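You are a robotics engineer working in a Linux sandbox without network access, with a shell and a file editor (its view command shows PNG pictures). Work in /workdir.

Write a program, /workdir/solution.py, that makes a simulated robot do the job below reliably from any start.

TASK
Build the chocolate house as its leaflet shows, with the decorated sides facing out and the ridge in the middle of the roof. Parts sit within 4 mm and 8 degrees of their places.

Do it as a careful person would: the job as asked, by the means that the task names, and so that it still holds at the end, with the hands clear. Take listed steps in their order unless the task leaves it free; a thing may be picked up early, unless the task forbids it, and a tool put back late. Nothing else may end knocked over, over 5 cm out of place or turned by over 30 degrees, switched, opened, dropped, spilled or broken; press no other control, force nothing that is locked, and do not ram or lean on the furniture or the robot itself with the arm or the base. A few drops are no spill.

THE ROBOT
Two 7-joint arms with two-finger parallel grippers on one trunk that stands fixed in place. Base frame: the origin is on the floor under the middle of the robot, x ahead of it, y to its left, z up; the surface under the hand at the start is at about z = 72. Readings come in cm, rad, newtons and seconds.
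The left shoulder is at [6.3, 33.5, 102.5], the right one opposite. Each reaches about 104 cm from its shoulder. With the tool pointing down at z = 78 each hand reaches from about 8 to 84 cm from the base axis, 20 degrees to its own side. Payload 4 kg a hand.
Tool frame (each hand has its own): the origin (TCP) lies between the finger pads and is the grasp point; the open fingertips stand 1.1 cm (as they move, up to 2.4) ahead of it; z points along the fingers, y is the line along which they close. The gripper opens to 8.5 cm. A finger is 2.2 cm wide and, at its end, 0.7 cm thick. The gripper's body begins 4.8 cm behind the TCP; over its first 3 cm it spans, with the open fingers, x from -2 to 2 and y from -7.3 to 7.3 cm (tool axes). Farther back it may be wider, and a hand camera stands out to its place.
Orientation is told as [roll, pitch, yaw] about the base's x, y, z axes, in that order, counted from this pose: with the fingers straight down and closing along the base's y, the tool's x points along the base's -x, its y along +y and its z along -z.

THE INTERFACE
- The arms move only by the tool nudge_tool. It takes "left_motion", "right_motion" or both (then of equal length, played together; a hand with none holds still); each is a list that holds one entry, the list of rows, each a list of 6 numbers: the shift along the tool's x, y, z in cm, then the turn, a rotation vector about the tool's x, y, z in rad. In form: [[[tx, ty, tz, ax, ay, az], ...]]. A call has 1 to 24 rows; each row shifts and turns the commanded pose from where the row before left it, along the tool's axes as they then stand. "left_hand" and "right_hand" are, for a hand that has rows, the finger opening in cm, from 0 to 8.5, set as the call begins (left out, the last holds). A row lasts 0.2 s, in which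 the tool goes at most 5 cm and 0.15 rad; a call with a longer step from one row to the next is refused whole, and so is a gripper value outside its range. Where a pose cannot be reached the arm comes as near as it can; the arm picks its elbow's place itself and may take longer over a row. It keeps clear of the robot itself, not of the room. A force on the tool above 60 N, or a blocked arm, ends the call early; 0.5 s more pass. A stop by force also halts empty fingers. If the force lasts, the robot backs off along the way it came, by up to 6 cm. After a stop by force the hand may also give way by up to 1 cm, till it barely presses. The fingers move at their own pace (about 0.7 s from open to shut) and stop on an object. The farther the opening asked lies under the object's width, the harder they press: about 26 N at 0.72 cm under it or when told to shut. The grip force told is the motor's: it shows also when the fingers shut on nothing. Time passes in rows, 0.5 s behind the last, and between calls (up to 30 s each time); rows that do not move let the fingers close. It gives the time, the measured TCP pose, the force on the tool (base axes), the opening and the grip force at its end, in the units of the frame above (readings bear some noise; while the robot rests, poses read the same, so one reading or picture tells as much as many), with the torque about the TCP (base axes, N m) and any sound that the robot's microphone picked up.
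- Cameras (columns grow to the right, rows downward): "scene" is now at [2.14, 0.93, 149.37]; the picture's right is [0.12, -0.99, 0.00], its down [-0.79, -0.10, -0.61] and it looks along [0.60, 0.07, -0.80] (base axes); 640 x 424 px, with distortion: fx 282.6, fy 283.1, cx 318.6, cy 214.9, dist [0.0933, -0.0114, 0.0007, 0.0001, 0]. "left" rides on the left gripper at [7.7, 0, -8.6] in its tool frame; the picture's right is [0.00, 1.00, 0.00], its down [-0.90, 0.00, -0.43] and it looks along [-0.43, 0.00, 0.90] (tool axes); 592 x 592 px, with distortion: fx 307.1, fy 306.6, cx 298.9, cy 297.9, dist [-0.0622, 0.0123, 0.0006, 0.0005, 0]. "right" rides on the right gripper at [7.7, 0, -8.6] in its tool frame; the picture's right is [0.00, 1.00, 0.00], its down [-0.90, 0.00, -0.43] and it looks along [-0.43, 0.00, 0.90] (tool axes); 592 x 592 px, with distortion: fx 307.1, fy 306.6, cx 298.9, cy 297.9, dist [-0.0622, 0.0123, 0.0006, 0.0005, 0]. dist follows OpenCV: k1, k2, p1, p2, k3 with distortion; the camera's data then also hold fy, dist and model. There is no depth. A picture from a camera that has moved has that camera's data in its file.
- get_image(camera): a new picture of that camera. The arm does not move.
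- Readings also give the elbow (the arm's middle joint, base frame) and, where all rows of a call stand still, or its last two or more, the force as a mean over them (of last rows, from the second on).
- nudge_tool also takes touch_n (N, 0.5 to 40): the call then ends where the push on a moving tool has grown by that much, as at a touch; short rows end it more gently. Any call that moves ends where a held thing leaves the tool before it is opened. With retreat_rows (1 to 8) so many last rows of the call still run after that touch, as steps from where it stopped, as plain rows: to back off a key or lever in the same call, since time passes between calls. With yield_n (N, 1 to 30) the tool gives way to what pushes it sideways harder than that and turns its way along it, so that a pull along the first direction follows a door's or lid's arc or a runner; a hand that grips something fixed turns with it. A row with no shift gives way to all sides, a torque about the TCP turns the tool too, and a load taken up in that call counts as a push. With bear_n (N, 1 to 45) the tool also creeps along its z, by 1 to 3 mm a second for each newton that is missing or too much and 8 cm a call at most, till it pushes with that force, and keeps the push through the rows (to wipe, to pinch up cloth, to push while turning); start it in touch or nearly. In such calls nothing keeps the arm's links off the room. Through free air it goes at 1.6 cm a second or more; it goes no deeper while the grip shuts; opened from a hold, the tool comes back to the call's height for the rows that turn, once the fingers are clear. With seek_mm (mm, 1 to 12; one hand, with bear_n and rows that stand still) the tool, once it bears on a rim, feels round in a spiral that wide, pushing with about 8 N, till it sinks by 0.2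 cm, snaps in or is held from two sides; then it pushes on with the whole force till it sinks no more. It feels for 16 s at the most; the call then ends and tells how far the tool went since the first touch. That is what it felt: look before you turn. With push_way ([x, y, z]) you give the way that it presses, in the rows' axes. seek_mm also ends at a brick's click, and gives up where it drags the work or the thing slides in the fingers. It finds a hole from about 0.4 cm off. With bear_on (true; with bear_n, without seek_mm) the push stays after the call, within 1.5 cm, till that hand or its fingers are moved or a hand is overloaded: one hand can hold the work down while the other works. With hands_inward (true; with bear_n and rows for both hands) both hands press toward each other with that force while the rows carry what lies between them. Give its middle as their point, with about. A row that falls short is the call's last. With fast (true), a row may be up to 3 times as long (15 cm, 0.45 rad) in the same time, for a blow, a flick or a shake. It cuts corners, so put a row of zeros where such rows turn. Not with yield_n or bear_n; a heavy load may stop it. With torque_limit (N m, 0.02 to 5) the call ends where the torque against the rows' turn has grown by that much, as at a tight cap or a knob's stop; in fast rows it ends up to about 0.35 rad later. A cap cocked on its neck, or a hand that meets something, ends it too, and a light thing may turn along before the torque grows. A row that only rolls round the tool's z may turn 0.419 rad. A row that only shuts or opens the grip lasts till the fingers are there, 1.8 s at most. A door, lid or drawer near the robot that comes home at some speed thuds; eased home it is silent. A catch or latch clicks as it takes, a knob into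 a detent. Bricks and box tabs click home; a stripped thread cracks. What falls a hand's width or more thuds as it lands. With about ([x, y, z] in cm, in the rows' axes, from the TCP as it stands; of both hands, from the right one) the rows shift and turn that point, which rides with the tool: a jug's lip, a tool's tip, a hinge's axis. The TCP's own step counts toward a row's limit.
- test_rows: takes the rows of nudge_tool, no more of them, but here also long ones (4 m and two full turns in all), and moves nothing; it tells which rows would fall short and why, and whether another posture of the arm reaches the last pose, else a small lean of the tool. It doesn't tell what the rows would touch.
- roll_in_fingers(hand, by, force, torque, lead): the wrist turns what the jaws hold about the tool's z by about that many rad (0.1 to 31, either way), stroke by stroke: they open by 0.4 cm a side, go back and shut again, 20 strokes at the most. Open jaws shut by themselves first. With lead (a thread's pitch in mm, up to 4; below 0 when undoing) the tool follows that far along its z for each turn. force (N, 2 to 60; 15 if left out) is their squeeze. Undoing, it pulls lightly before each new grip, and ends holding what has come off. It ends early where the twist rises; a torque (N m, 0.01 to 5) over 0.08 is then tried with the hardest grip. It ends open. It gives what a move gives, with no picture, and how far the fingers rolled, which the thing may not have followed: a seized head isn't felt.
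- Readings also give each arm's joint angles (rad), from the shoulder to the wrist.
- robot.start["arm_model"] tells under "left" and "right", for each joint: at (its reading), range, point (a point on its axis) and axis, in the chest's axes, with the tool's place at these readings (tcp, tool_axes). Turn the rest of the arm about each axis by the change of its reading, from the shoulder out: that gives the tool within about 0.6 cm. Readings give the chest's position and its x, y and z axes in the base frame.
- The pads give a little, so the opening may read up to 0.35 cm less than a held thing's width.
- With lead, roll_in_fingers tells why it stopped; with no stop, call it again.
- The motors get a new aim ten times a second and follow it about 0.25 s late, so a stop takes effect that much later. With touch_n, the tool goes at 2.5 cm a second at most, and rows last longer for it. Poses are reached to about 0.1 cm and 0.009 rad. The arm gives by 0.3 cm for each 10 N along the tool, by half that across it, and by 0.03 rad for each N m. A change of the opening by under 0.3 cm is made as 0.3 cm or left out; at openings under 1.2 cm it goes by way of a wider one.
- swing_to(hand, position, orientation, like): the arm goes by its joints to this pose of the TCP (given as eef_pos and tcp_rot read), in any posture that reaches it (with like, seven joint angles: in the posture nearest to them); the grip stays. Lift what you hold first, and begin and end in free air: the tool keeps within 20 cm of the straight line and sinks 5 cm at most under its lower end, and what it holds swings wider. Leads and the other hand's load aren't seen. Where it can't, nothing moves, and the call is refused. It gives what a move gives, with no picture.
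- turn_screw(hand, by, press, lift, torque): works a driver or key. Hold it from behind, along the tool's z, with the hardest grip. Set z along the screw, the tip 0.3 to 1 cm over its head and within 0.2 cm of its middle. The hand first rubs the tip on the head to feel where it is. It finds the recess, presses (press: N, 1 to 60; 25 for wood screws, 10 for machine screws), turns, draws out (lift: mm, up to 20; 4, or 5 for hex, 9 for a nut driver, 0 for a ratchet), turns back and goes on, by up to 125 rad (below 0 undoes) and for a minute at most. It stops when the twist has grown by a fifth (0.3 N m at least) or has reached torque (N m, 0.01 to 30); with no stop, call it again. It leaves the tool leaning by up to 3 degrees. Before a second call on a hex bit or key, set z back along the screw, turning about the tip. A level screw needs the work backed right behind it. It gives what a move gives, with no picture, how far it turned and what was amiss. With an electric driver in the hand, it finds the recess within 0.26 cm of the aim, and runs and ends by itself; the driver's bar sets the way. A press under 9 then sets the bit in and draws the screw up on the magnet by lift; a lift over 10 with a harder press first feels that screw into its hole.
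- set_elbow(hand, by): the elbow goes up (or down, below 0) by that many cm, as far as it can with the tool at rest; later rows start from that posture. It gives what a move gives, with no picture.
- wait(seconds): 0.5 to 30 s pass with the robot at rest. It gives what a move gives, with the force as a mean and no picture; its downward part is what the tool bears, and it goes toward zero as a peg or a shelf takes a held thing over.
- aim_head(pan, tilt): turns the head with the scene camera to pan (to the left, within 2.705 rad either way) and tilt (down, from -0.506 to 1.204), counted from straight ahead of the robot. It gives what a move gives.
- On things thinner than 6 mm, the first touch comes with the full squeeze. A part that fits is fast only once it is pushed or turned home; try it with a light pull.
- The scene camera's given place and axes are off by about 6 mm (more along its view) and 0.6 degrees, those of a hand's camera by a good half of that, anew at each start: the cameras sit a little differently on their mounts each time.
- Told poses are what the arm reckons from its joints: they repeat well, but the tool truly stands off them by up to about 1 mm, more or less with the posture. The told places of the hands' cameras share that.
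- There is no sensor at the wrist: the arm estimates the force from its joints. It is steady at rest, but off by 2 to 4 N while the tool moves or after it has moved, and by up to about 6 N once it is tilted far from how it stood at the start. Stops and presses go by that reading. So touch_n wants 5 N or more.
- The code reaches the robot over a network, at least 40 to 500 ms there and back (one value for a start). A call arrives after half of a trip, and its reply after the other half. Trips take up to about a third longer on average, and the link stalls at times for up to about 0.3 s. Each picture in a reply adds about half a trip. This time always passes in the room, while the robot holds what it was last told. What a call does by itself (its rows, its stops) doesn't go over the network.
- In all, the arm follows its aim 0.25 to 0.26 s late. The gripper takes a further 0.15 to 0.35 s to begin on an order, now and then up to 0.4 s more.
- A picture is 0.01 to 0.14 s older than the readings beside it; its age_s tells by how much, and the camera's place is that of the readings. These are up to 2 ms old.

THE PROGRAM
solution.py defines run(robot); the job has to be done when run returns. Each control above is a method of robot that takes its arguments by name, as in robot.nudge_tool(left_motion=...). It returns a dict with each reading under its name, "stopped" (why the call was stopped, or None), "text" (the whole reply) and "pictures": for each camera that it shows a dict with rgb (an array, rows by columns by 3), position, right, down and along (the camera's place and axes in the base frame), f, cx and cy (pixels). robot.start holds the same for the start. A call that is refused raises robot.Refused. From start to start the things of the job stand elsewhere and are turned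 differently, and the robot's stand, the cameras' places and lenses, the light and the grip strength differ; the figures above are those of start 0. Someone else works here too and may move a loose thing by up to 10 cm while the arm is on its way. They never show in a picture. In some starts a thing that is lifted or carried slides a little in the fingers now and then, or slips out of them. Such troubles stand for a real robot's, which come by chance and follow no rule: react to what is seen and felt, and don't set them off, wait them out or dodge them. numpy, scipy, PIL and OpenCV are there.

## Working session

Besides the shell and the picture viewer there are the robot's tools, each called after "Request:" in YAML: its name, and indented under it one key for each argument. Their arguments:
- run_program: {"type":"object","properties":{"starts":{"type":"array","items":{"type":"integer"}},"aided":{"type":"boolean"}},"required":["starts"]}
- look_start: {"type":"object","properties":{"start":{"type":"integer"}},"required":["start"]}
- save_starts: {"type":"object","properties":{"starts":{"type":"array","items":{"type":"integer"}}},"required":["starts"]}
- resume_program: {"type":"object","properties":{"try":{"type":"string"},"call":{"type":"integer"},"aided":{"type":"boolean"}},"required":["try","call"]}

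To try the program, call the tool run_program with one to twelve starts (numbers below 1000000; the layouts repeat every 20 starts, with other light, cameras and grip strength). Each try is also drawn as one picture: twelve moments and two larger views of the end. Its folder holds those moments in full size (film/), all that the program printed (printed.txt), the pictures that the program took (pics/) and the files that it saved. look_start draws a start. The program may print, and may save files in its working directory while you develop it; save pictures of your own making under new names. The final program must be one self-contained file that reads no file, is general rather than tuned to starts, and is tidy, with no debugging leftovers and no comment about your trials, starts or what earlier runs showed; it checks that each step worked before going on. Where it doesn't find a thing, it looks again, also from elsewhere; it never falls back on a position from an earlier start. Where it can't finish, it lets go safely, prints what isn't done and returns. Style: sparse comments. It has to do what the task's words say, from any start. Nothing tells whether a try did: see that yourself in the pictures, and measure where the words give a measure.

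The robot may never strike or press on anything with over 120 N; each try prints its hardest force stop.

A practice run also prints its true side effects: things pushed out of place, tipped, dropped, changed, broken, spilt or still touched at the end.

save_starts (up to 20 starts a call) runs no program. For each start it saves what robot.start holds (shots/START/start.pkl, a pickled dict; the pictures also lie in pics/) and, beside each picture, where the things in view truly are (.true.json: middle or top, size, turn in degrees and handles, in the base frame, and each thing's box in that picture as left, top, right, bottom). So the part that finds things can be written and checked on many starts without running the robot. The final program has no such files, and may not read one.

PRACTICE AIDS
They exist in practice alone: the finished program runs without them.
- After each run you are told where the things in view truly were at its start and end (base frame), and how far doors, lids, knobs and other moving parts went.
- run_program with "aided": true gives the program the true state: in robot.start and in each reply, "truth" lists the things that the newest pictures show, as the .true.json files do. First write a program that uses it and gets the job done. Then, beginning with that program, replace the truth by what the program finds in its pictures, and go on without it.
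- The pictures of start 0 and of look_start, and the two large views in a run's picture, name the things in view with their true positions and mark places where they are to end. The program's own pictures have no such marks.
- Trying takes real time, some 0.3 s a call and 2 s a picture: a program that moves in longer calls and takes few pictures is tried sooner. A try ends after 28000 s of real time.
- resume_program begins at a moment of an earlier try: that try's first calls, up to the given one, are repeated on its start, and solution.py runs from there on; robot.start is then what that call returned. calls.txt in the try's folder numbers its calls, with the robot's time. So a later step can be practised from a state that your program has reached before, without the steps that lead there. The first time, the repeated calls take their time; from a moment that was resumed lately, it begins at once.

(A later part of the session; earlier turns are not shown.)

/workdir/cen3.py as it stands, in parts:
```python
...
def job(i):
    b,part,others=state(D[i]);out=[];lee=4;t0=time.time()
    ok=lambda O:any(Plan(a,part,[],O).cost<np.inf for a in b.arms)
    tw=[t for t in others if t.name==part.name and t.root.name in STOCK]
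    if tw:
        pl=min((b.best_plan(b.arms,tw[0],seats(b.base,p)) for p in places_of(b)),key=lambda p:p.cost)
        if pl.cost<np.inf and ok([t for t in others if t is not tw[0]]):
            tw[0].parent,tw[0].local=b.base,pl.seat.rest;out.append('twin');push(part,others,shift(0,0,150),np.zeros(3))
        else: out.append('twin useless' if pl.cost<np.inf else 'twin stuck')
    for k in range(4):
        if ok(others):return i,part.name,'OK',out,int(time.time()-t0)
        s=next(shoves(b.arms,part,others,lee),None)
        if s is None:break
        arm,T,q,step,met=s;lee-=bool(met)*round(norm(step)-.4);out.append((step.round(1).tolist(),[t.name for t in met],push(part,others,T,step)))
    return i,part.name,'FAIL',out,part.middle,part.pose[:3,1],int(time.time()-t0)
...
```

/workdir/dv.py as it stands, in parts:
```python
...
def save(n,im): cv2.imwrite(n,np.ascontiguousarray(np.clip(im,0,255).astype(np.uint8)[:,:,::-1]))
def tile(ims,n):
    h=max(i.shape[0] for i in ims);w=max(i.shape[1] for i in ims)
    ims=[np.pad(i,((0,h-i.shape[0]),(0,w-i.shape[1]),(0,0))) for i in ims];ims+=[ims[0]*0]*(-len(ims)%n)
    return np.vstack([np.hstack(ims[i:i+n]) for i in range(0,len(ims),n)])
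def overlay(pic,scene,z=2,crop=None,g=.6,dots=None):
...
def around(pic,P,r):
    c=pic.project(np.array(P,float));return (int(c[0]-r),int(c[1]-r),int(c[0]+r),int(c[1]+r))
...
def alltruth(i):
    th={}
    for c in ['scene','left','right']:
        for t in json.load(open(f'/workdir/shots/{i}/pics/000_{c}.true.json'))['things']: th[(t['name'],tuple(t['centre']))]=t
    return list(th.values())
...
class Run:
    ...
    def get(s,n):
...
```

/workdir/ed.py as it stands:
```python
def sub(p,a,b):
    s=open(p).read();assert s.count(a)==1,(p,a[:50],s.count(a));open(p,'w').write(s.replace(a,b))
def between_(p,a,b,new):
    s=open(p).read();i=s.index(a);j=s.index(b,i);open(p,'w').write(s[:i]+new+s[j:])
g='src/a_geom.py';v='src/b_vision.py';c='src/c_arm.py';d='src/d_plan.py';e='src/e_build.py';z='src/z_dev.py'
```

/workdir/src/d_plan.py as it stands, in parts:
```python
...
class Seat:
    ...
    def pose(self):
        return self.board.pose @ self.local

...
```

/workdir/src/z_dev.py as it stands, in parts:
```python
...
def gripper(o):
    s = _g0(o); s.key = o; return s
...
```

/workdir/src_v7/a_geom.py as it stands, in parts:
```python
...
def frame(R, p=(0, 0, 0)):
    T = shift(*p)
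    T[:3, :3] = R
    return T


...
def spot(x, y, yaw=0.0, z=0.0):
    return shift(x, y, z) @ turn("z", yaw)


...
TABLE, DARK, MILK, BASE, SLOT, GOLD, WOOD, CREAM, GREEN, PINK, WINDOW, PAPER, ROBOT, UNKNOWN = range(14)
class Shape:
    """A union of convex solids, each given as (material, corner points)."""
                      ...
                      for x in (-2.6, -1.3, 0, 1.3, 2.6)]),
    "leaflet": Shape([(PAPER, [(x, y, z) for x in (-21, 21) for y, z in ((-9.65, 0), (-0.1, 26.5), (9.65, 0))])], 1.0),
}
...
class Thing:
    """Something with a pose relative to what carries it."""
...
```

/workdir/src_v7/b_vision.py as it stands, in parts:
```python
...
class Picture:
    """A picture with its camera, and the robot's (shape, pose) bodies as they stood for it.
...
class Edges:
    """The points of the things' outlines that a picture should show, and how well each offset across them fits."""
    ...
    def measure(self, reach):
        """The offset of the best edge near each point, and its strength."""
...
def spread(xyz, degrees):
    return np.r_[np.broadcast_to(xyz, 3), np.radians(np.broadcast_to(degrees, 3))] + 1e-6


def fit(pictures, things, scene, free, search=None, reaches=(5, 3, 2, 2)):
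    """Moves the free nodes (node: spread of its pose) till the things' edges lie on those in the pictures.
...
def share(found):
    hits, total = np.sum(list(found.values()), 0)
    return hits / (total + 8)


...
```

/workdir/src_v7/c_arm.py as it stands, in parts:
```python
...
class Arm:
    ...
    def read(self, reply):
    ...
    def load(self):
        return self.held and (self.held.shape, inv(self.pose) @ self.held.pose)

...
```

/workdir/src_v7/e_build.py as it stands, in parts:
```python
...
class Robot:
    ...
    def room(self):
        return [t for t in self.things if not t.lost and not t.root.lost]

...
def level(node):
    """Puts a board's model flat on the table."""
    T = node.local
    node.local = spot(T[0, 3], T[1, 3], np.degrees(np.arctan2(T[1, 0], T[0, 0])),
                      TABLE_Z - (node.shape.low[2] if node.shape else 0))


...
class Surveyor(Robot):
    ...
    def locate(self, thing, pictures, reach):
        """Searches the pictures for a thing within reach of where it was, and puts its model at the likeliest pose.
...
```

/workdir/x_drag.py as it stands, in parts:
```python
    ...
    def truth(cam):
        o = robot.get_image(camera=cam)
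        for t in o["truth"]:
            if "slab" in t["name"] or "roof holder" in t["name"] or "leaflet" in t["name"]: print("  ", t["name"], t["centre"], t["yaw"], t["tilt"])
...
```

View /workdir/runs/024_start688/film.png

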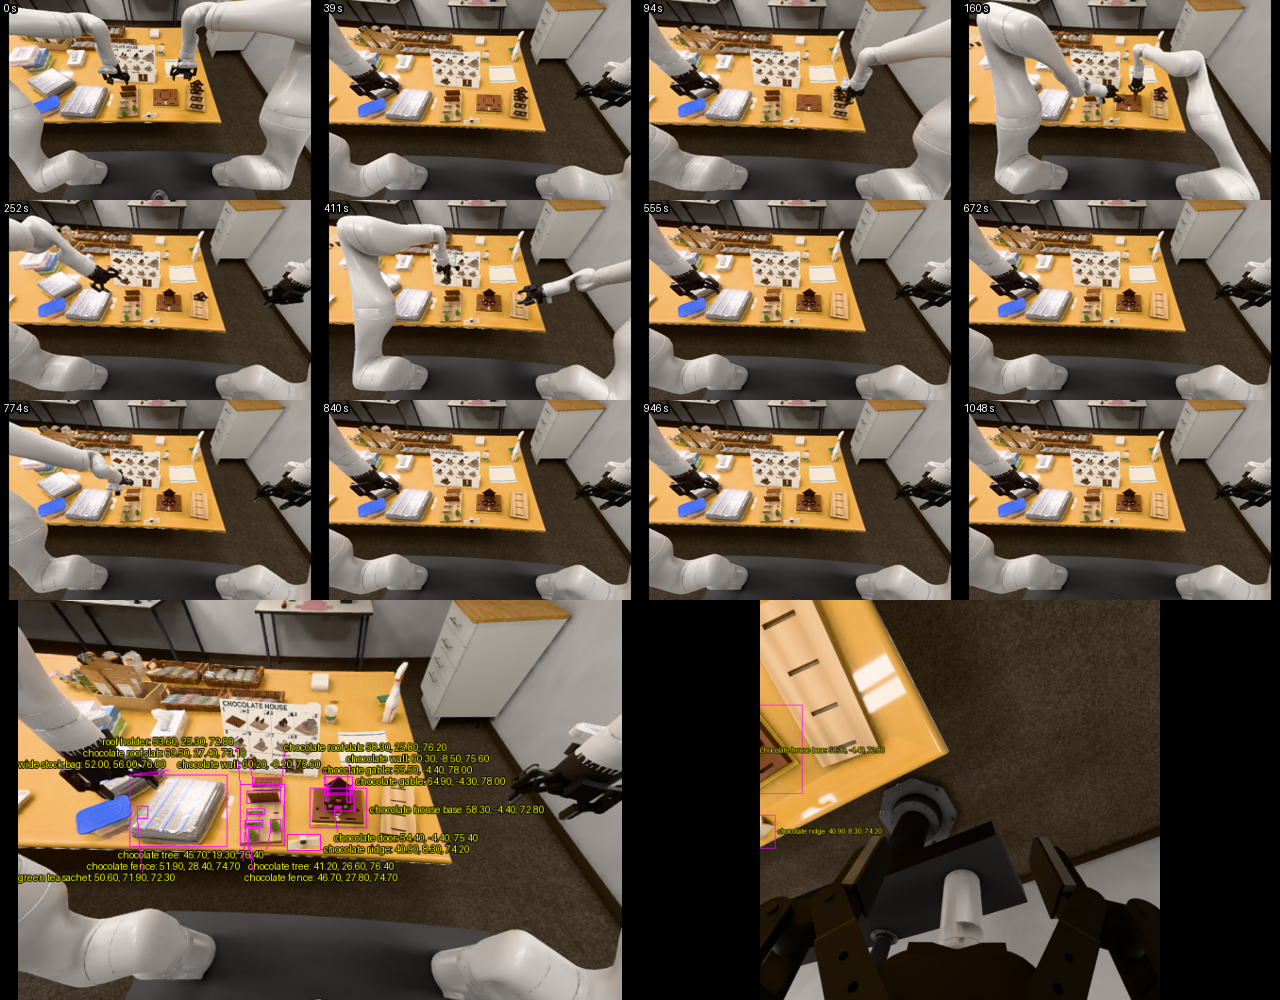

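```bash
cd /workdir && cat runs/026_start688/printed.txt | head -30; sed -n 180,200p runs/024_start688/calls.txt | cut -c1-200; cat drops.py | head -40
```

```text
True [69.49 27.36 89.95] [-0.03  0.93 -0.3   0.89  0.25  1.35  2.93]
   chocolate roof slab [69.5, 27.4, 73.1] -85.0 106
   chocolate roof slab [58.3, 25.8, 76.2] -84.0 0
   chocolate house leaflet [84.9, 25.4, 85.3] -93.0 0
   roof holder [53.6, 25.3, 72.8] -84.0 0
touch [69.65 27.37 76.33]
   chocolate roof slab [69.6, 27.5, 73.0] -85.0 106
   chocolate roof slab [58.3, 25.8, 76.2] -84.0 0
   chocolate house leaflet [84.9, 25.4, 85.3] -93.0 0
   roof holder [53.6, 25.3, 72.8] -84.0 0
456.3 [67.51 27.17 76.61] [2.6, 0.2, 5.3] None
   chocolate roof slab [69.0, 27.4, 73.6] -84.0 90
   chocolate roof slab [58.1, 25.8, 76.2] -84.0 0
   roof holder [53.4, 25.3, 72.8] -84.0 0
   chocolate house leaflet [84.9, 25.4, 85.3] -93.0 0
460.4 [65.36 27.   76.57] [3.7, -0.3, 6.4] None
   chocolate roof slab [69.0, 27.4, 73.6] -84.0 90
   chocolate roof slab [58.1, 25.8, 76.2] -84.0 0
   roof holder [53.4, 25.3, 72.8] -84.0 0
   chocolate house leaflet [84.9, 25.4, 85.3] -93.0 0
   chocolate roof slab [69.1, 27.4, 73.1] -84.0 107
   chocolate roof slab [58.1, 25.8, 76.2] -84.0 0
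   roof holder [53.4, 25.3, 72.8] -84.0 0
   chocolate house leaflet [84.9, 25.4, 85.3] -93.0 0
180 396.8 s nudge_tool
181 398.7 s nudge_tool
182 398.9 s get_image
183 399.1 s get_image
184 405.2 s nudge_tool
185 409.4 s nudge_tool
186 410.5 s get_image
187 412.9 s nudge_tool
188 417.0 s nudge_tool
189 417.2 s get_image
190 419.5 s nudge_tool
191 420.8 s nudge_tool
192 422.1 s nudge_tool
193 423.8 s wait
194 424.5 s nudge_tool
195 425.5 s nudge_tool
196 429.5 s nudge_tool
197 430.5 s nudge_tool
198 434.3 s nudge_tool
199 435.5 s aim_head
200 435.6 s get_image
# offline: let held parts fall on my own model of the scene, keep where they come to rest
from dv import *
import mujoco,sys
def geoms(name,shape,assets,attr):
    s=''
    V=shape.corners;k=0
    for j,(planes,lo,hi) in enumerate(shape.hulls):
        if (hi-lo).min()<0.1: continue
        P=V[(V@planes[:,:3].T+planes[:,3]).max(1)<1e-3]
        key=f'{name}_{j}'.replace(' ','');assets[key]=' '.join('%.5f'%x for x in (P/100).ravel())
        s+=f'<geom type="mesh" mesh="{key}" {attr}/>'
    return s
def pq(T):
    q=Rot.from_matrix(T[:3,:3]).as_quat();return 'pos="%f %f %f" quat="%f %f %f %f"'%(*T[:3,3]/100,q[3],*q[:3])
def fall(part,T,others,rng):
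    A={};body=''
    for t in others: body+=f'<body {pq(t.pose)}>'+geoms(t.name,t.shape,A,'')+'</body>'
    body+=f'<body name="p" {pq(T)}><freejoint/>'+geoms(part.name,part.shape,A,'density="1300"')+'</body>'
    xml='<mujoco><option timestep="0.001" cone="elliptic"/><default><geom friction="0.5 0.005 0.0002" condim="6" solref="0.004 1"/></default><asset>'+''.join(f'<mesh name="{k}" vertex="{v}"/>' for k,v in A.items())+'</asset><worldbody><geom type="plane" size="2 2 .1" pos="0 0 0.72"/>'+body+'</worldbody></mujoco>'
    m=mujoco.MjModel.from_xml_string(xml);d=mujoco.MjData(m);d.qvel[:3]=rng.normal(size=3)*.06;d.qvel[3:]=rng.normal(size=3)*1.0
    mujoco.mj_step(m,d,1800)
    return frame(Rot.from_quat(np.roll(d.qpos[3:],-1)).as_matrix(),d.qpos[:3]*100)
def job(name):
    r=Run(name);r.rgb=lambda i:np.zeros((592,592,3),np.float32);rng=np.random.default_rng(0);out=[];done=set()
    for n,(tag,_) in r.snaps.items():
        if tag!='travel':continue
        k=r.get(n);b,arm=k['b'],k['arm']
        if not arm.held or len(b.built) in done:continue
        done.add(len(b.built));part=arm.held
        way=route(arm,k['goal'],k['q'],b.obstacles(arm))
        if way is None:continue
        W=np.concatenate([between(arm.pose,way[0][0],3),way[0],[k['goal']]])
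        for j in range(2):
            T=W[rng.integers(len(W))]@arm.load[1]
            out.append((name,n,part.name,fall(part,T,[t for t in b.room() if t is not part],rng)))
    return out
if __name__=='__main__':
    from multiprocessing import Pool
    with Pool(2) as p: D=sum(p.map(job,sys.argv[1:]),[])
    pickle.dump(D,open('drops.pkl','wb'));print(Counter(d[2] for d in D))
```

```bash
cd /workdir && export OMP_NUM_THREADS=1 && python - <<'E'
from ed import *
sub('cen3.py',"    tw=[t for t in others if t.name==part.name","    next(t for t in others if t.name=='leaflet').berth=.15\n    if ok(others):return i,part.name,'OK berth'\n    tw=[t for t in others if t.name==part.name")
E
time timeout 575 python cen3.py | cut -c1-260
```

```text
10 gable FAIL [] [74.57  8.56 73.25] [0.21 0.01 0.98] 2
16 roof slab FAIL ['twin stuck'] [61.84 24.23 76.05] [ 0.75 -0.02 -0.66] 11
18 roof slab OK berth
29 tree FAIL [] [67.56  9.39 75.16] [-0.25  0.11  0.96] 20
34 fence FAIL [] [69.74  3.65 75.42] [0.22 0.88 0.43] 9
51 roof slab FAIL ['twin useless'] [72.55 32.2  73.07] [-0.18 -0.06 -0.98] 9
52 roof slab FAIL ['twin useless'] [71.74 25.29 73.49] [-0.07  0.2  -0.98] 23
84 roof slab OK ['twin'] 9
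94 tree FAIL ['twin useless'] [45.75 29.23 75.09] [ 0.76 -0.36 -0.54] 17
122 roof slab OK ['twin useless', ([-0.3, 2.4, 0.0], ['base'], ['base 0.3/0']), ([-0.3, 2.4, 0.0], ['base'], []), ([0.5, -4.4, -0.0], [], [])] 12
153 roof slab OK ['twin'] 8
186 roof slab FAIL ['twin useless'] [58.44 31.33 73.  ] [-0.22 -0.02 -0.98] 9
219 roof slab OK ['twin useless', ([-2.4, -0.1, 0.0], ['roof holder'], ['roof holder 1.1/0'])] 4
255 roof slab OK ['twin'] 9
258 roof slab FAIL [] [58.37 36.73 73.46] [-0.27  0.03 -0.96] 8
288 roof slab FAIL ['twin useless', ([-3.4, -0.3, 0.0], ['roof holder'], ['roof holder 0.2/0'])] [68.26 30.34 73.81] [-0.51 -0.07 -0.86] 16
296 ridge FAIL [] [66.97 19.79 74.14] [ 0.98 -0.01 -0.21] 27
324 roof slab FAIL ['twin useless'] [64.5  26.74 73.02] [-0.24 -0.06 -0.97] 9
327 roof slab OK [([2.3, 0.5, -0.0], [], [])] 12
333 tree FAIL ['twin useless'] [42.13 17.7  75.02] [ 0.66  0.73 -0.16] 30
335 tree FAIL ['twin useless'] [44.09  9.55 73.5 ] [0.17 0.97 0.19] 4
357 roof slab OK ['twin'] 9
394 roof slab FAIL ['twin stuck'] [68.26 19.85 76.26] [0.7  0.13 0.7 ] 9
396 roof slab OK [([2.4, 0.5, -0.0], [], [])] 9
434 fence OK berth
450 roof slab OK ['twin'] 9
451 roof slab OK ['twin useless', ([2.3, -0.8, -0.0], [], [])] 12
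480 roof slab OK ['twin'] 9
483 roof slab OK berth
485 roof slab FAIL [] [51.02 12.67 73.18] [ 0.01 -0.33 -0.94] 2
513 roof slab FAIL ['twin useless'] [48.25 21.6  75.55] [ 0.47 -0.09  0.88] 7
538 gable OK ['twin'] 2
549 roof slab OK [([-2.2, -1.0, 0.0], ['roof holder'], ['base 0.2/0'])] 4
582 roof slab OK ['twin useless', ([2.3, -0.7, -0.0], [], [])] 13
real	3m8.281s
user	5m52.455s
sys	0m1.165s
```

```bash
cd /workdir && grep -h "FOUND leaflet" runs/0[12]*/log.txt | sed 's/.*TRUE off//' | head -50; cat > g31.py <<'E'
from dv import *
import sys
for d in sorted(glob.glob('runs/01[5-9]*/snaps.pkl')+glob.glob('runs/02*/snaps.pkl')):
    try:
        r=Run(d.split('/')[1]);r.rgb=lambda i:np.zeros((592,592,3),np.float32)
        n=next(n for n,(t,_) in r.snaps.items() if t=='choose');b=r.get(n)['b']
        L=next(t for t in b.things if t.name=='leaflet')
        T=[x for v in r.truth.values() for x in v if 'leaflet' in x['name']]
        if not T: T=[x for x in alltruth(int(d.split('start')[1].split('/')[0])%20) if 'leaflet' in x['name']];tag='~'
        else: tag=''
        print(d.split('/')[1],tag,(L.middle-T[0]['centre'])[:2],'%.1f'%((np.degrees(np.arctan2(L.pose[1,0],L.pose[0,0]))-T[0]['yaw']+90)%180-90))
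    except Exception as e: print(d,repr(e)[:60])
E
OMP_NUM_THREADS=1 python g31.py
```

```text
[13 27s] FOUND leaflet [91.9  30.21 85.25] [-1.    0.06  0.  ] [0. 0. 1.] 
[13 25s] FOUND leaflet [78.09 22.91 85.25] [ 0.99 -0.16  0.  ] [-0.  0.  1.] 
[14 32s] FOUND leaflet [75.95 29.27 85.25] [ 1.   -0.07  0.  ] [-0.  0.  1.] 
[14 36s] FOUND leaflet [74.5  19.6  85.25] [-1.   -0.05 -0.  ] [-0.  0.  1.] 
[14 34s] FOUND leaflet [87.14 27.22 85.25] [-1.  -0.1 -0. ] [-0.  0.  1.] 
[14 34s] FOUND leaflet [82.8  26.73 85.25] [-1.   -0.02  0.  ] [ 0. -0.  1.] 
[13 28s] FOUND leaflet [81.11 26.25 85.25] [-1.    0.06  0.  ] [ 0. -0.  1.] 
[13 26s] FOUND leaflet [78.8  17.13 85.25] [-1.    0.09  0.  ] [0. 0. 1.] 
[14 33s] FOUND leaflet [85.11 26.64 85.25] [ 1.   -0.03  0.  ] [-0.  0.  1.] 
[13 31s] FOUND leaflet [71.11 30.79 85.25] [ 0.99  0.12 -0.  ] [ 0. -0.  1.] 
[13 31s] FOUND leaflet [88.25 32.67 85.25] [ 1.    0.04 -0.  ] [0. 0. 1.] 
[13 28s] FOUND leaflet [71.81 31.3  85.25] [-0.99 -0.16  0.  ] [0. 0. 1.] 
[14 34s] FOUND leaflet [89.73 27.35 85.25] [-1.   -0.04  0.  ] [0. 0. 1.] 
[14 33s] FOUND leaflet [77.03 19.67 85.25] [-1.   -0.02  0.  ] [ 0. -0.  1.] 
[14 35s] FOUND leaflet [89.19 14.71 85.25] [-1.    0.04  0.  ] [0. 0. 1.] 
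[14 33s] FOUND leaflet [95.29 14.05 85.25] [0.99 0.11 0.  ] [-0.  0.  1.] 
[13 32s] FOUND leaflet [81.11 13.91 85.25] [ 1.   -0.07 -0.  ] [0. 0. 1.] 
[14 37s] FOUND leaflet [77.75 21.64 85.25] [-0.99 -0.17  0.  ] [ 0. -0.  1.] 
[14 32s] FOUND leaflet [81.92 21.96 85.25] [-0.99 -0.14 -0.  ] [-0. -0.  1.] 
[14 37s] FOUND leaflet [79.28 13.69 85.25] [-0.99 -0.16 -0.  ] [-0.  0.  1.] 
[13 32s] FOUND leaflet [89.81 29.79 85.25] [ 1.   -0.06  0.  ] [-0.  0.  1.] 
[14 34s] FOUND leaflet [78.   23.97 85.25] [-0.99  0.14 -0.  ] [-0. -0.  1.] 
[28 72s] FOUND leaflet [75.4  29.76 85.25] [-1.    0.04  0.  ] [0. 0. 1.] 
[14 33s] FOUND leaflet [72.43 20.26 85.25] [-1.   -0.06  0.  ] [ 0. -0.  1.] 
[14 36s] FOUND leaflet [87.89 25.74 85.25] [-1.   -0.09  0.  ] [0. 0. 1.] 
[13 30s] FOUND leaflet [84.7  25.31 85.25] [-1.   -0.02  0.  ] [ 0. -0.  1.] 
[14 36s] FOUND leaflet [82.11 28.1  85.25] [ 1.   -0.06 -0.  ] [ 0. -0.  1.] 
[13 28s] FOUND leaflet [78.92 17.38 85.25] [-0.99  0.11  0.  ] [ 0. -0.  1.] 
[14 34s] FOUND leaflet [86.51 24.91 85.25] [-1.    0.06 -0.  ] [-0.  0.  1.] 
[13 31s] FOUND leaflet [72.77 31.36 85.25] [-1.   -0.09 -0.  ] [-0. -0.  1.] 
[13 29s] FOUND leaflet [91.24 33.12 85.25] [-1.   -0.01  0.  ] [0. 0. 1.] 
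[13 30s] FOUND leaflet [73.91 31.94 85.25] [0.99 0.16 0.  ] [-0. -0.  1.] 
[14 36s] FOUND leaflet [89.13 26.15 85.25] [-1.   -0.04  0.  ] [0. 0. 1.] 
[14 34s] FOUND leaflet [82.62 19.91 85.25] [1.   0.01 0.  ] [-0.  0.  1.] 
[14 32s] FOUND leaflet [86.48 14.52 85.25] [-1.    0.03  0.  ] [0. 0. 1.] 
[14 32s] FOUND leaflet [98.2  14.24 85.25] [0.97 0.24 0.  ] [-0.  0.  1.] 
[14 36s] FOUND leaflet [83.45 12.1  85.25] [ 1.   -0.09  0.  ] [-0.  0.  1.] 
[14 35s] FOUND leaflet [77.53 22.54 85.25] [0.99 0.12 0.  ] [ 0. -0.  1.] 
[14 33s] FOUND leaflet [77.47 22.69 85.25] [-0.99 -0.13  0.  ] [ 0. -0.  1.] 
[14 33s] FOUND leaflet [80.82 13.46 85.25] [ 0.99  0.14 -0.  ] [ 0. -0.  1.] 
[14 34s] FOUND leaflet [91.62 29.64 85.25] [-1.    0.04  0.  ] [ 0. -0.  1.] 
[28 75s] FOUND leaflet [78.61 23.89 85.25] [ 0.99 -0.15  0.  ] [-0. -0.  1.] 
[28 83s] FOUND leaflet [76.32 29.12 85.25] [-1.    0.06  0.  ] [0. 0. 1.] 
[14 34s] FOUND leaflet [72.78 19.51 85.25] [-1.   -0.06 -0.  ] [-0.  0.  1.] 
[14 33s] FOUND leaflet [87.92 26.72 85.25] [-1.   -0.09 -0.  ] [-0.  0.  1.] 
[14 38s] FOUND leaflet [85.   27.27 85.25] [1.   0.03 0.  ] [-0.  0.  1.] 
[14 34s] FOUND leaflet [80.65 26.44 85.25] [ 1.   -0.06 -0.  ] [0. 0. 1.] 
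[14 35s] FOUND leaflet [80.03 16.8  85.25] [ 0.99 -0.12  0.  ] [-0.  0.  1.] 
[13 31s] FOUND leaflet [85.72 25.47 85.25] [-1.    0.05  0.  ] [0. 0. 1.] 
[13 32s] FOUND leaflet [72.63 30.58 85.25] [-0.99 -0.12 -0.  ] [-0.  0.  1.] 
015_start46  [ 0.11 -1.11] -1.1
015_start47  [ 0.53 -0.28] -0.1
015_start48  [ 1.23 -0.6 ] -0.3
015_start49  [ 1.44 -0.01] -2.1
015_start50  [ 1.66 -0.15] -1.2
015_start51  [1.35 0.11] -0.2
015_start52  [1.58 0.17] 0.3
015_start53  [5.45 0.06] 0.1
015_start54  [-0.1   0.07] 0.3
015_start55  [1.6  0.35] 6.8
017_start56  [ 0.4  -0.01] 0.4
017_start57  [1.98 0.32] -1.6
017_start58  [0.8 0.2] -0.5
017_start59  [1.3  0.16] -0.8
017_start60  [ 0.76 -0.15] 0.7
017_start61  [0.93 0.01] 0.4
017_start62  [ 1.26 -0.17] -0.8
017_start63  [ 0.85 -0.06] 0.1
018_start64 ~ [1.37 0.07] -0.2
runs/018_start65/snaps.pkl IndexError('list index out of range')
018_start66 ~ [-0.66 -0.57] -0.2
018_start67 ~ [ 1.27 -0.26] -0.7
018_start68 ~ [ 0.8  -0.26] 0.5
018_start69 ~ [0.58 0.11] -0.4
runs/018_start70/snaps.pkl IndexError('list index out of range')
018_start71 ~ [-0.17  0.19] 0.3
018_start72 ~ [0.52 0.  ] -0.1
018_start73 ~ [ 1.62 -0.05] -2.4
runs/021_start302/snaps.pkl StopIteration()
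runs/021_start309/snaps.pkl StopIteration()
runs/021_start312/snaps.pkl StopIteration()
runs/021_start315/snaps.pkl StopIteration()
022_start302  [ 0.71 -0.16] 1.1
022_start309  [1.74 0.25] -1.3
022_start312  [1.88 0.05] 1.0
022_start315  [1.53 0.3 ] 0.5
```

```bash
cd /workdir && cat > g32.py <<'E'
from dv import *
def P(f):
    d=json.load(open(f[:-4]+'.json'));d['rgb']=cv2.imread(f)[:,:,::-1].astype(np.float32);return Picture(d)
L=Thing('leaflet',spot(84.9,25.4,-93,72));H=Thing('roof holder',spot(53.6,25.3,-84,73.6))
fs=sorted(glob.glob('runs/024_start688/pics/*.png'),key=lambda p:int(os.path.basename(p).split('_')[0]))
sc=[f for f in fs if 'scene' in f][-1]
p=P(sc)
save('v/a.png',tile([overlay(P(f),[L,H],1) for f in fs[-3:]]+[overlay(p,[L,H],3,around(p,(76,25,80),98))],2))
print([x for x in alltruth(8) if 'leaf' in x['name']][0])
E
OMP_NUM_THREADS=1 python g32.py
```

```text
{'name': 'chocolate house leaflet', 'centre': [84.9, 25.4, 85.3], 'size': [42.0, 19.3, 26.5], 'yaw': -93.0, 'tilt': 0, 'foot_top_z': [72.0, 98.5], 'box': [419, 384, 608, 606]}
```

View /workdir/v/a.png

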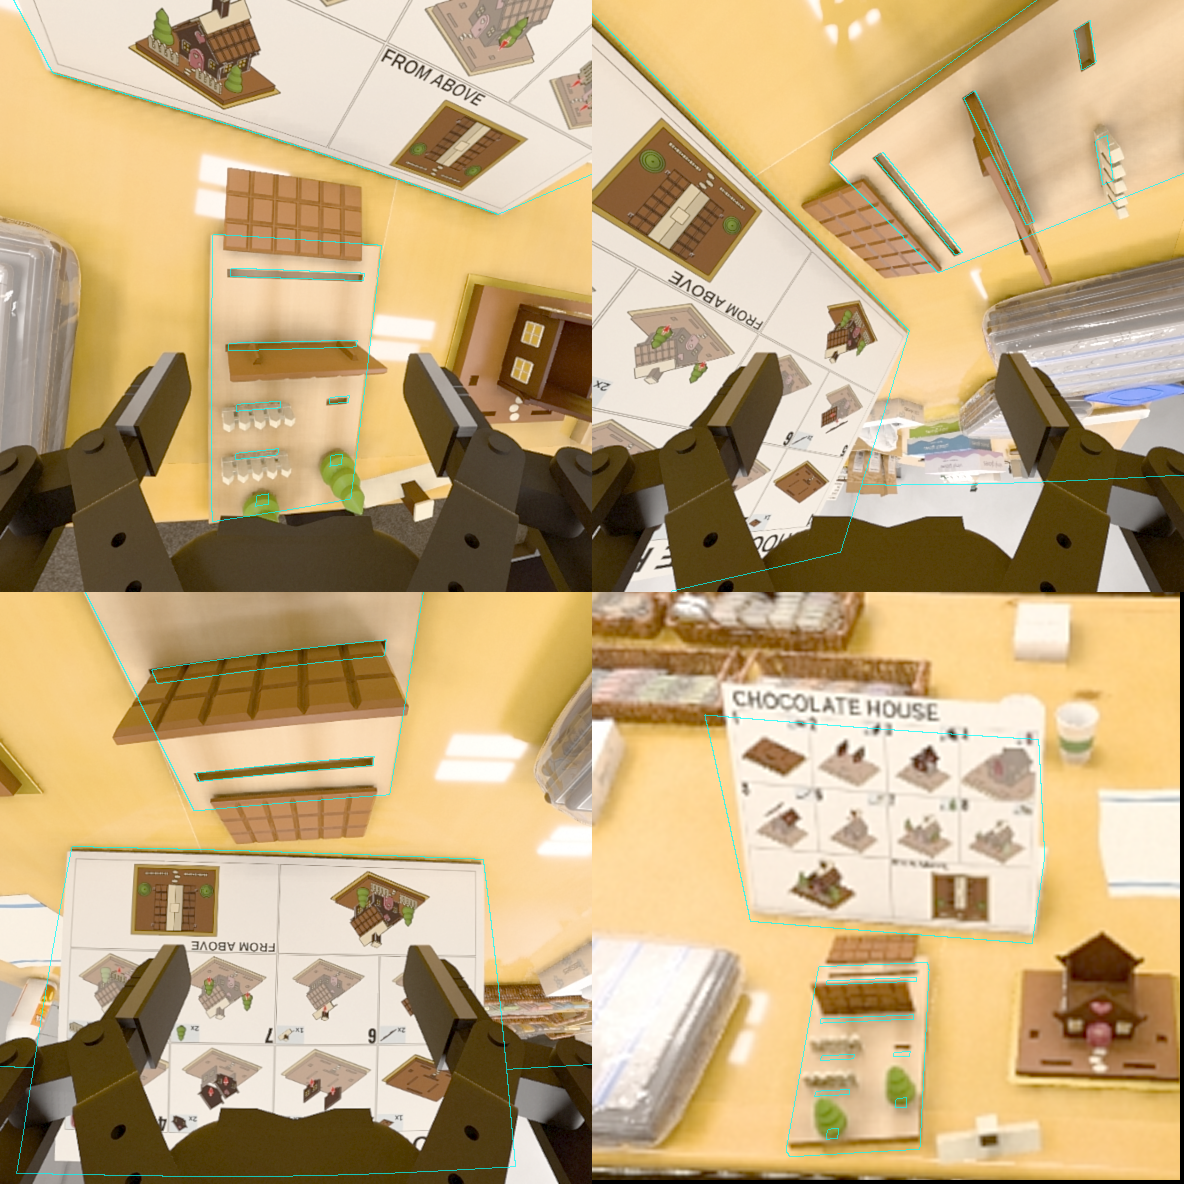

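```bash
cd /workdir && cat > g33.py <<'E'
exec(open('g32.py').read().split("save(")[0])
def mk(top,z=26.5): return Shape([(PAPER, [(x, y, z) for x in (-21, 21) for y, z in ((-9.65, 0), (top, z), (9.65, 0))])], 1.0)
pics=[P(f) for f in fs if 'scene' not in f][::3]
for top in (-.1,5,7,8,8.5,9,9.3,9.65):
    L.shape=mk(top);h=t=0
    for p in pics:
        p.bodies=[(gripper(8.5),p.told@inv(frame(np.array([[0,1,0],[-.903,0,-.43],[-.43,0,.903]]).T,(7.7,0,-8.6))))]
        e=Edges(p,[L],[L]);k=e.local[:,2]>6
        if k.any():
            o,s=e.measure(4);h+=((abs(o)<2)&(s>3))[k].sum();t+=k.sum()
    print(top,h,t,h/t)
L.shape=mk(9.1);p=P(sc);fit([p],[H],[H,L],{p.mount:spread(.6,.7)},[p.mount])
save('v/a.png',tile([overlay(P(f),[L,H],1) for f in fs[-2:]]+[overlay(p,[L,H],3,around(p,(76,25,80),98))]+[overlay(P(fs[0]),[L,H],1)],2))
E
OMP_NUM_THREADS=1 python g33.py
```

```text
Traceback (most recent call last):
  File "/workdir/g33.py", line 5, in <module>
    L.shape=mk(top);h=t=0
            ~~^^^^^
  File "/workdir/g33.py", line 2, in mk
    def mk(top,z=26.5): return Shape([(PAPER, [(x, y, z) for x in (-21, 21) for y, z in ((-9.65, 0), (top, z), (9.65, 0))])], 1.0)
                                                                                                           ^
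UnboundLocalError: cannot access local variable 'z' where it is not associated with a value
```

View /workdir/v/a.png

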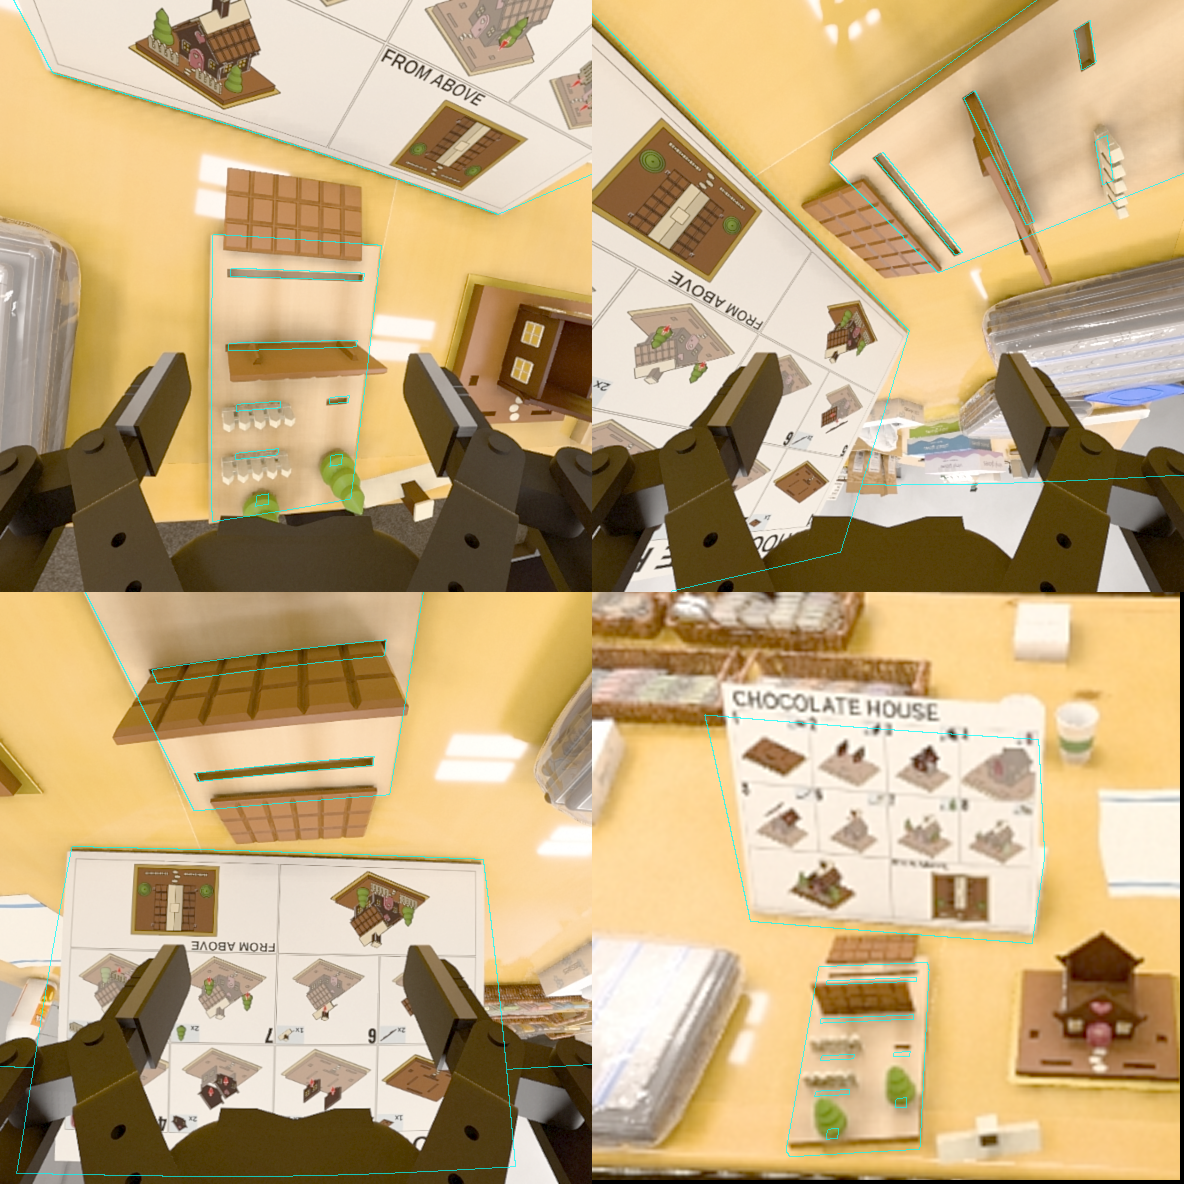

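```bash
cd /workdir && sed -i 's/def mk(top,z=26.5)/def mk(top,hh=26.5)/; s/(top, z), (9.65/(top, hh), (9.65/' g33.py && OMP_NUM_THREADS=1 python g33.py
```

```text
-0.1 127 222 0.5720720720720721
5 156 218 0.7155963302752294
7 102 224 0.45535714285714285
8 149 229 0.6506550218340611
8.5 134 229 0.5851528384279476
9 91 229 0.39737991266375544
9.3 71 240 0.29583333333333334
9.65 84 241 0.34854771784232363
```

View /workdir/v/a.png

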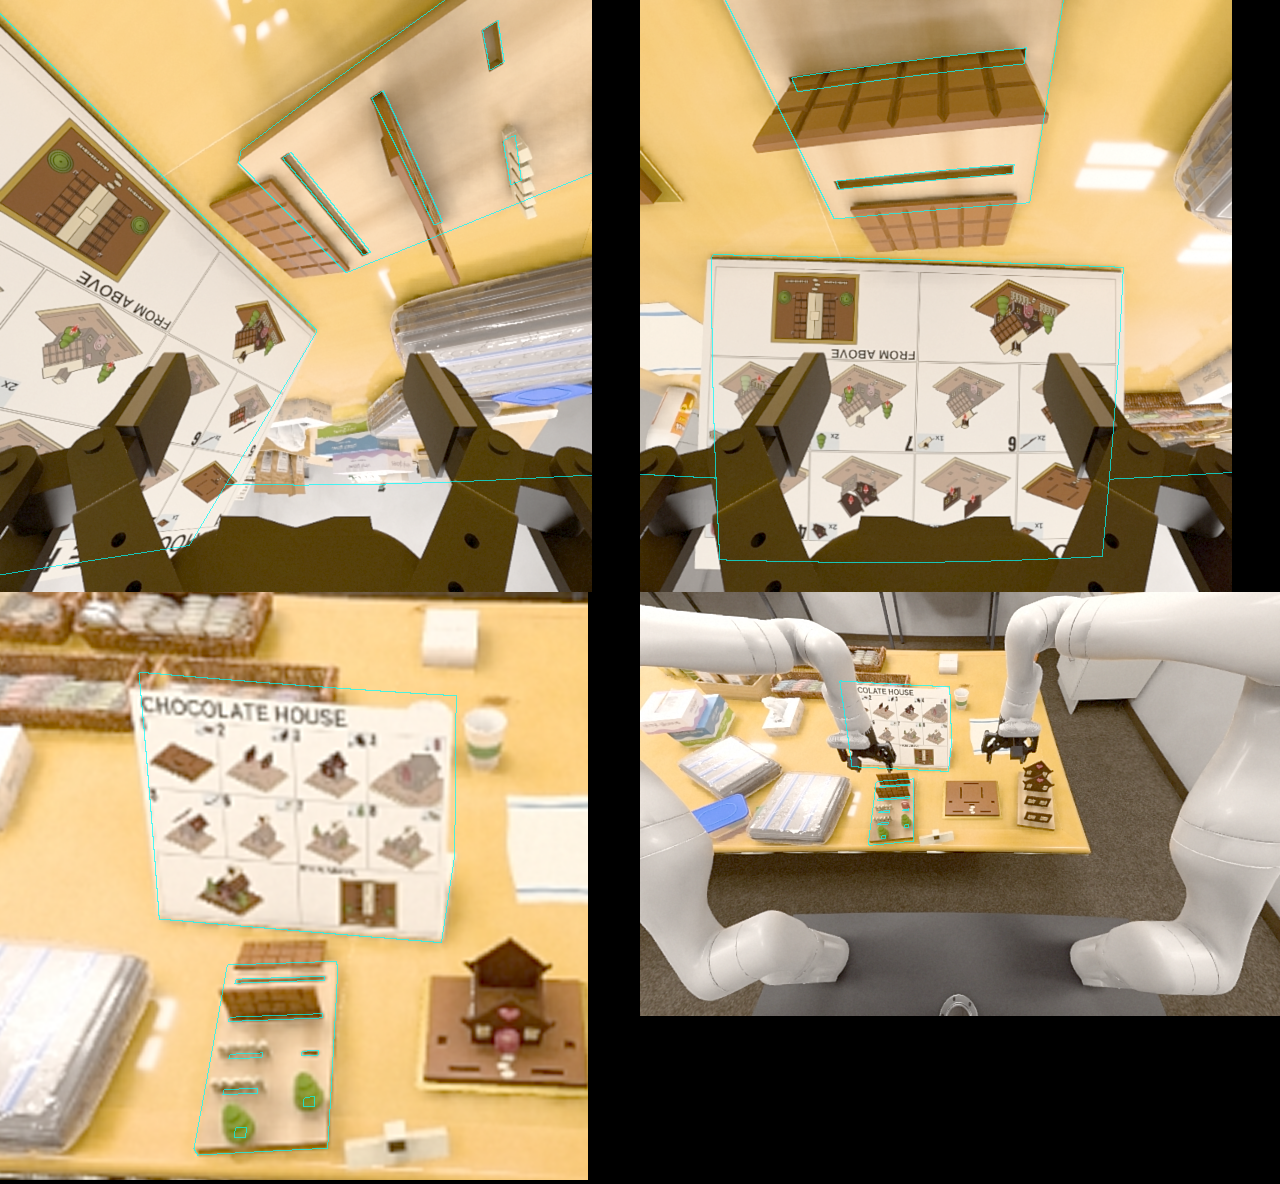

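```bash
cd /workdir && cat > g33.py <<'E'
exec(open('g32.py').read().split("save(")[0])
def mk(top,hh=26.5): return Shape([(PAPER, [(x, y, z) for x in (-21, 21) for y, z in ((-9.65, 0.2), (-9.3,0), (top, hh), (top+.35, hh-.2))])], 1.0)
pics=[P(f) for f in fs if 'scene' not in f][::2]
p0=P(sc);B=Thing('base',spot(58.3,-4.4,-89.5,73.6));fit([p0],[H,B],[H,L,B],{p0.mount:spread(.6,.7)},[p0.mount])
for top in (4.5,5,5.3,5.6,6,6.5):
    L.shape=mk(top);h=t=0
    for p in pics:
        p.bodies=[(gripper(8.5),p.told@inv(frame(np.array([[0,1,0],[-.903,0,-.43],[-.43,0,.903]]).T,(7.7,0,-8.6))))]
        e=Edges(p,[L],[L]);k=e.local[:,2]>6
        if k.any():
            o,s=e.measure(4);h+=((abs(o)<2)&(s>3))[k].sum();t+=k.sum()
    l=L.local;r=fit([p0],[L],[L],{L:spread((.5,.5,0),(0,0,2))},[L]);print(top,h,t,h/t,share(r),L.pose[:3,3]);L.local=l
L.shape=mk(5.5);p=p0
save('v/a.png',tile([overlay(P(f),[L,H],1) for f in fs[-1:]]+[overlay(p,[L,H],3,around(p,(76,25,80),98))],2))
E
OMP_NUM_THREADS=1 python g33.py
```

```text
4.5 310 462 0.670995670995671 0.8825503355704698 [85.4  25.36 72.  ]
5 331 460 0.7195652173913043 0.9026845637583892 [85.16 25.39 72.  ]
5.3 358 464 0.771551724137931 0.912751677852349 [85.03 25.4  72.  ]
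5.6 355 462 0.7683982683982684 0.8657718120805369 [85.01 25.42 72.  ]
6 348 485 0.7175257731958763 0.7549668874172185 [84.92 25.44 72.  ]
6.5 277 482 0.5746887966804979 0.7086092715231788 [85.07 25.51 72.  ]
```

View /workdir/v/a.png

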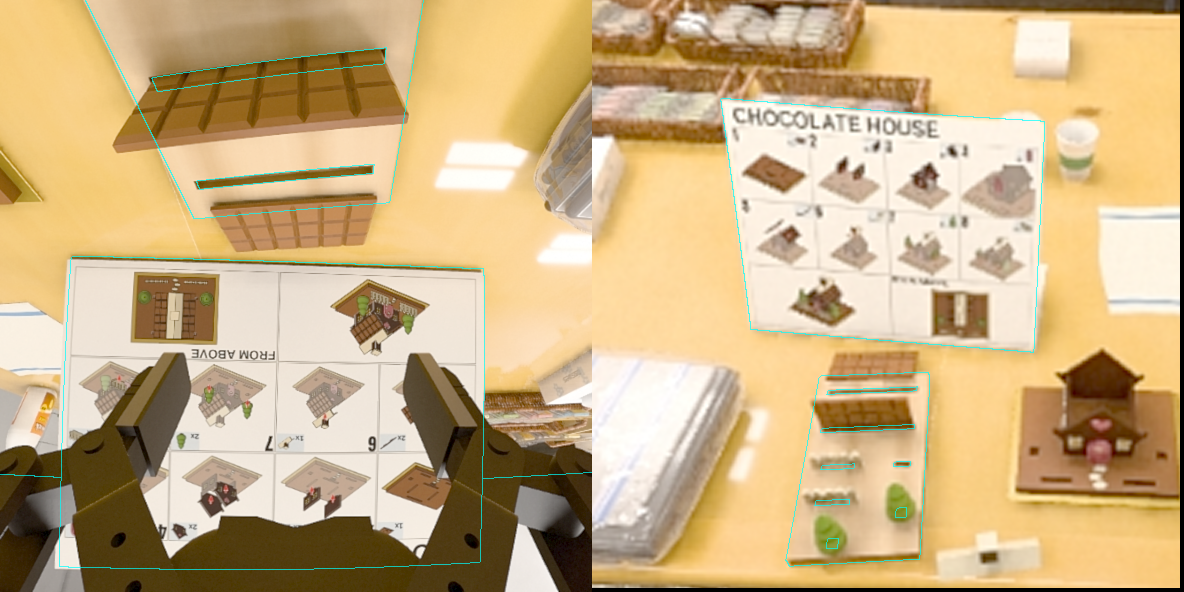

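```bash
cd /workdir && export OMP_NUM_THREADS=1 && python - <<'E'
from ed import *
sub(g,"((-9.65, 0), (-0.1, 26.5), (9.65, 0))","((-9.65, 0), (5.4, 26.5), (9.65, 0))")
E
cat > g34.py <<'E'
from dv import *
import sys
def job(d):
    try:
        r=Run(d.split('/')[1]);s=int(d.split('start')[1].split('/')[0])
        n=next(n for n,(t,x) in r.snaps.items() if t=='locate' and dict(x['@dict'])['thing']['name']=='leaflet');k=r.get(n);b=k['b'];L=k['thing']
        e=b.locate(L,k['pictures'],k['reach']);p=k['pictures'][0];before=p.pose
        n=next(n for n,(t,_) in r.snaps.items() if t=='choose');r.rgb=lambda i:np.zeros((592,592,3),np.float32);p.mount.local=r.get(n)['b'].head.local
        L.local=p.pose@inv(before)@L.local;level(L)
        T=[x for x in alltruth(s%20) if 'leaflet' in x['name']]+[x for v in r.truth.values() for x in v if 'leaflet' in x['name']]
        f=lambda:'%s %.1f'%((L.middle-T[0]['centre'])[:2],(np.degrees(np.arctan2(L.pose[1,0],L.pose[0,0]))-T[0]['yaw']+180)%360-180)
        a=f();L.lost=False;e2=share(fit([p],[L],b.room(),{L:spread((.5,.5,0),(0,0,2))},[L]))
        return s,'%.2f'%e,a,'|%.2f'%e2,f(),T[0]['size']
    except Exception as e: return d,repr(e)[:60]
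from multiprocessing import Pool
with Pool(2) as p:
    for r in p.imap(job,sorted(glob.glob('runs/01[5-9]*/snaps.pkl')+glob.glob('runs/022*/snaps.pkl'))):print(*r,flush=True)
E
python g34.py
```

```text
46 0.60 [0.06 0.  ] -1.1 |0.68 [0.21 0.14] -0.1 [42.0, 19.3, 26.5]
47 0.76 [0.54 0.32] -0.2 |0.76 [0.5  0.33] 0.3 [42.0, 19.3, 26.5]
48 0.83 [1.22 0.51] -0.1 |0.80 [0.59 0.06] 0.0 [42.0, 19.3, 26.5]
49 0.78 [0.74 0.85] -0.4 |0.91 [0.15 0.25] 0.8 [42.0, 19.3, 26.5]
50 0.79 [1.49 1.32] 0.1 |0.91 [0.06 0.38] -0.1 [42.0, 19.3, 26.5]
51 0.89 [1.31 1.13] -0.6 |0.94 [0.28 0.08] 0.2 [42.0, 19.3, 26.5]
52 0.78 [1.51 1.1 ] 0.4 |0.92 [0.38 0.41] -0.1 [42.0, 19.3, 26.5]
53 0.92 [0.08 0.14] -0.2 |0.87 [-0.08  0.16] 0.1 [42.0, 19.3, 26.5]
54 0.80 [-0.68 -0.2 ] -1.3 |0.75 [ 0.79 -0.28] -0.7 [42.0, 19.3, 26.5]
55 0.68 [-0.25 -0.  ] 0.1 |0.90 [0.04 0.1 ] -0.6 [42.0, 19.3, 26.5]
56 0.85 [0.21 0.06] 1.1 |0.82 [0.26 0.06] 1.4 [42.0, 19.3, 26.5]
57 0.83 [1.19 0.81] 0.1 |0.90 [0.35 0.3 ] 0.2 [42.0, 19.3, 26.5]
58 0.80 [0.56 0.38] -1.2 |0.90 [0.27 0.33] -0.9 [42.0, 19.3, 26.5]
59 0.80 [1.31 0.41] -0.9 |0.91 [0.37 0.  ] -0.7 [42.0, 19.3, 26.5]
60 0.91 [0.42 0.42] 0.5 |0.91 [0.23 0.34] 0.4 [42.0, 19.3, 26.5]
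61 0.77 [1.08 0.66] 0.2 |0.87 [0.48 0.28] 0.2 [42.0, 19.3, 26.5]
62 0.84 [0.96 0.83] 1.1 |0.86 [0.3  0.23] 0.7 [42.0, 19.3, 26.5]
63 0.83 [0.72 0.28] 0.3 |0.89 [ 0.08 -0.19] 0.8 [42.0, 19.3, 26.5]
64 0.77 [1.28 0.56] 0.1 |0.71 [0.49 0.05] 0.1 [42.0, 19.3, 26.5]
runs/018_start65/snaps.pkl IndexError('list index out of range')
66 0.71 [-0.62 -0.45] -0.4 |0.84 [0.42 0.29] -0.2 [42.0, 19.3, 26.5]
67 0.79 [0.95 0.52] -0.0 |0.81 [0.42 0.13] 0.4 [42.0, 19.3, 26.5]
68 0.88 [0.66 0.49] 0.4 |0.86 [0.47 0.35] 0.6 [42.0, 19.3, 26.5]
69 0.78 [0.42 0.53] -0.0 |0.91 [0.24 0.26] 0.6 [42.0, 19.3, 26.5]
runs/018_start70/snaps.pkl IndexError('list index out of range')
71 0.70 [-0.13 -0.15] 0.1 |0.94 [0.24 0.11] -0.0 [42.0, 19.3, 26.5]
72 0.83 [0.35 0.33] -0.5 |0.82 [0.36 0.31] -0.4 [42.0, 19.3, 26.5]
73 0.81 [1.12 0.72] -0.5 |0.88 [0.37 0.21] 0.5 [42.0, 19.3, 26.5]
302 0.90 [0.73 0.56] 1.1 |0.91 [0.38 0.28] 0.8 [42.0, 19.3, 26.5]
309 0.59 [10.88  2.09] -174.9 |0.59 [10.42  1.69] -177.9 [42.0, 19.3, 26.5]
312 0.73 [1.8  0.93] 0.9 |0.82 [0.58 0.07] 0.7 [42.0, 19.3, 26.5]
315 0.86 [1.7  0.76] 0.6 |0.93 [0.16 0.03] -0.4 [42.0, 19.3, 26.5]
```

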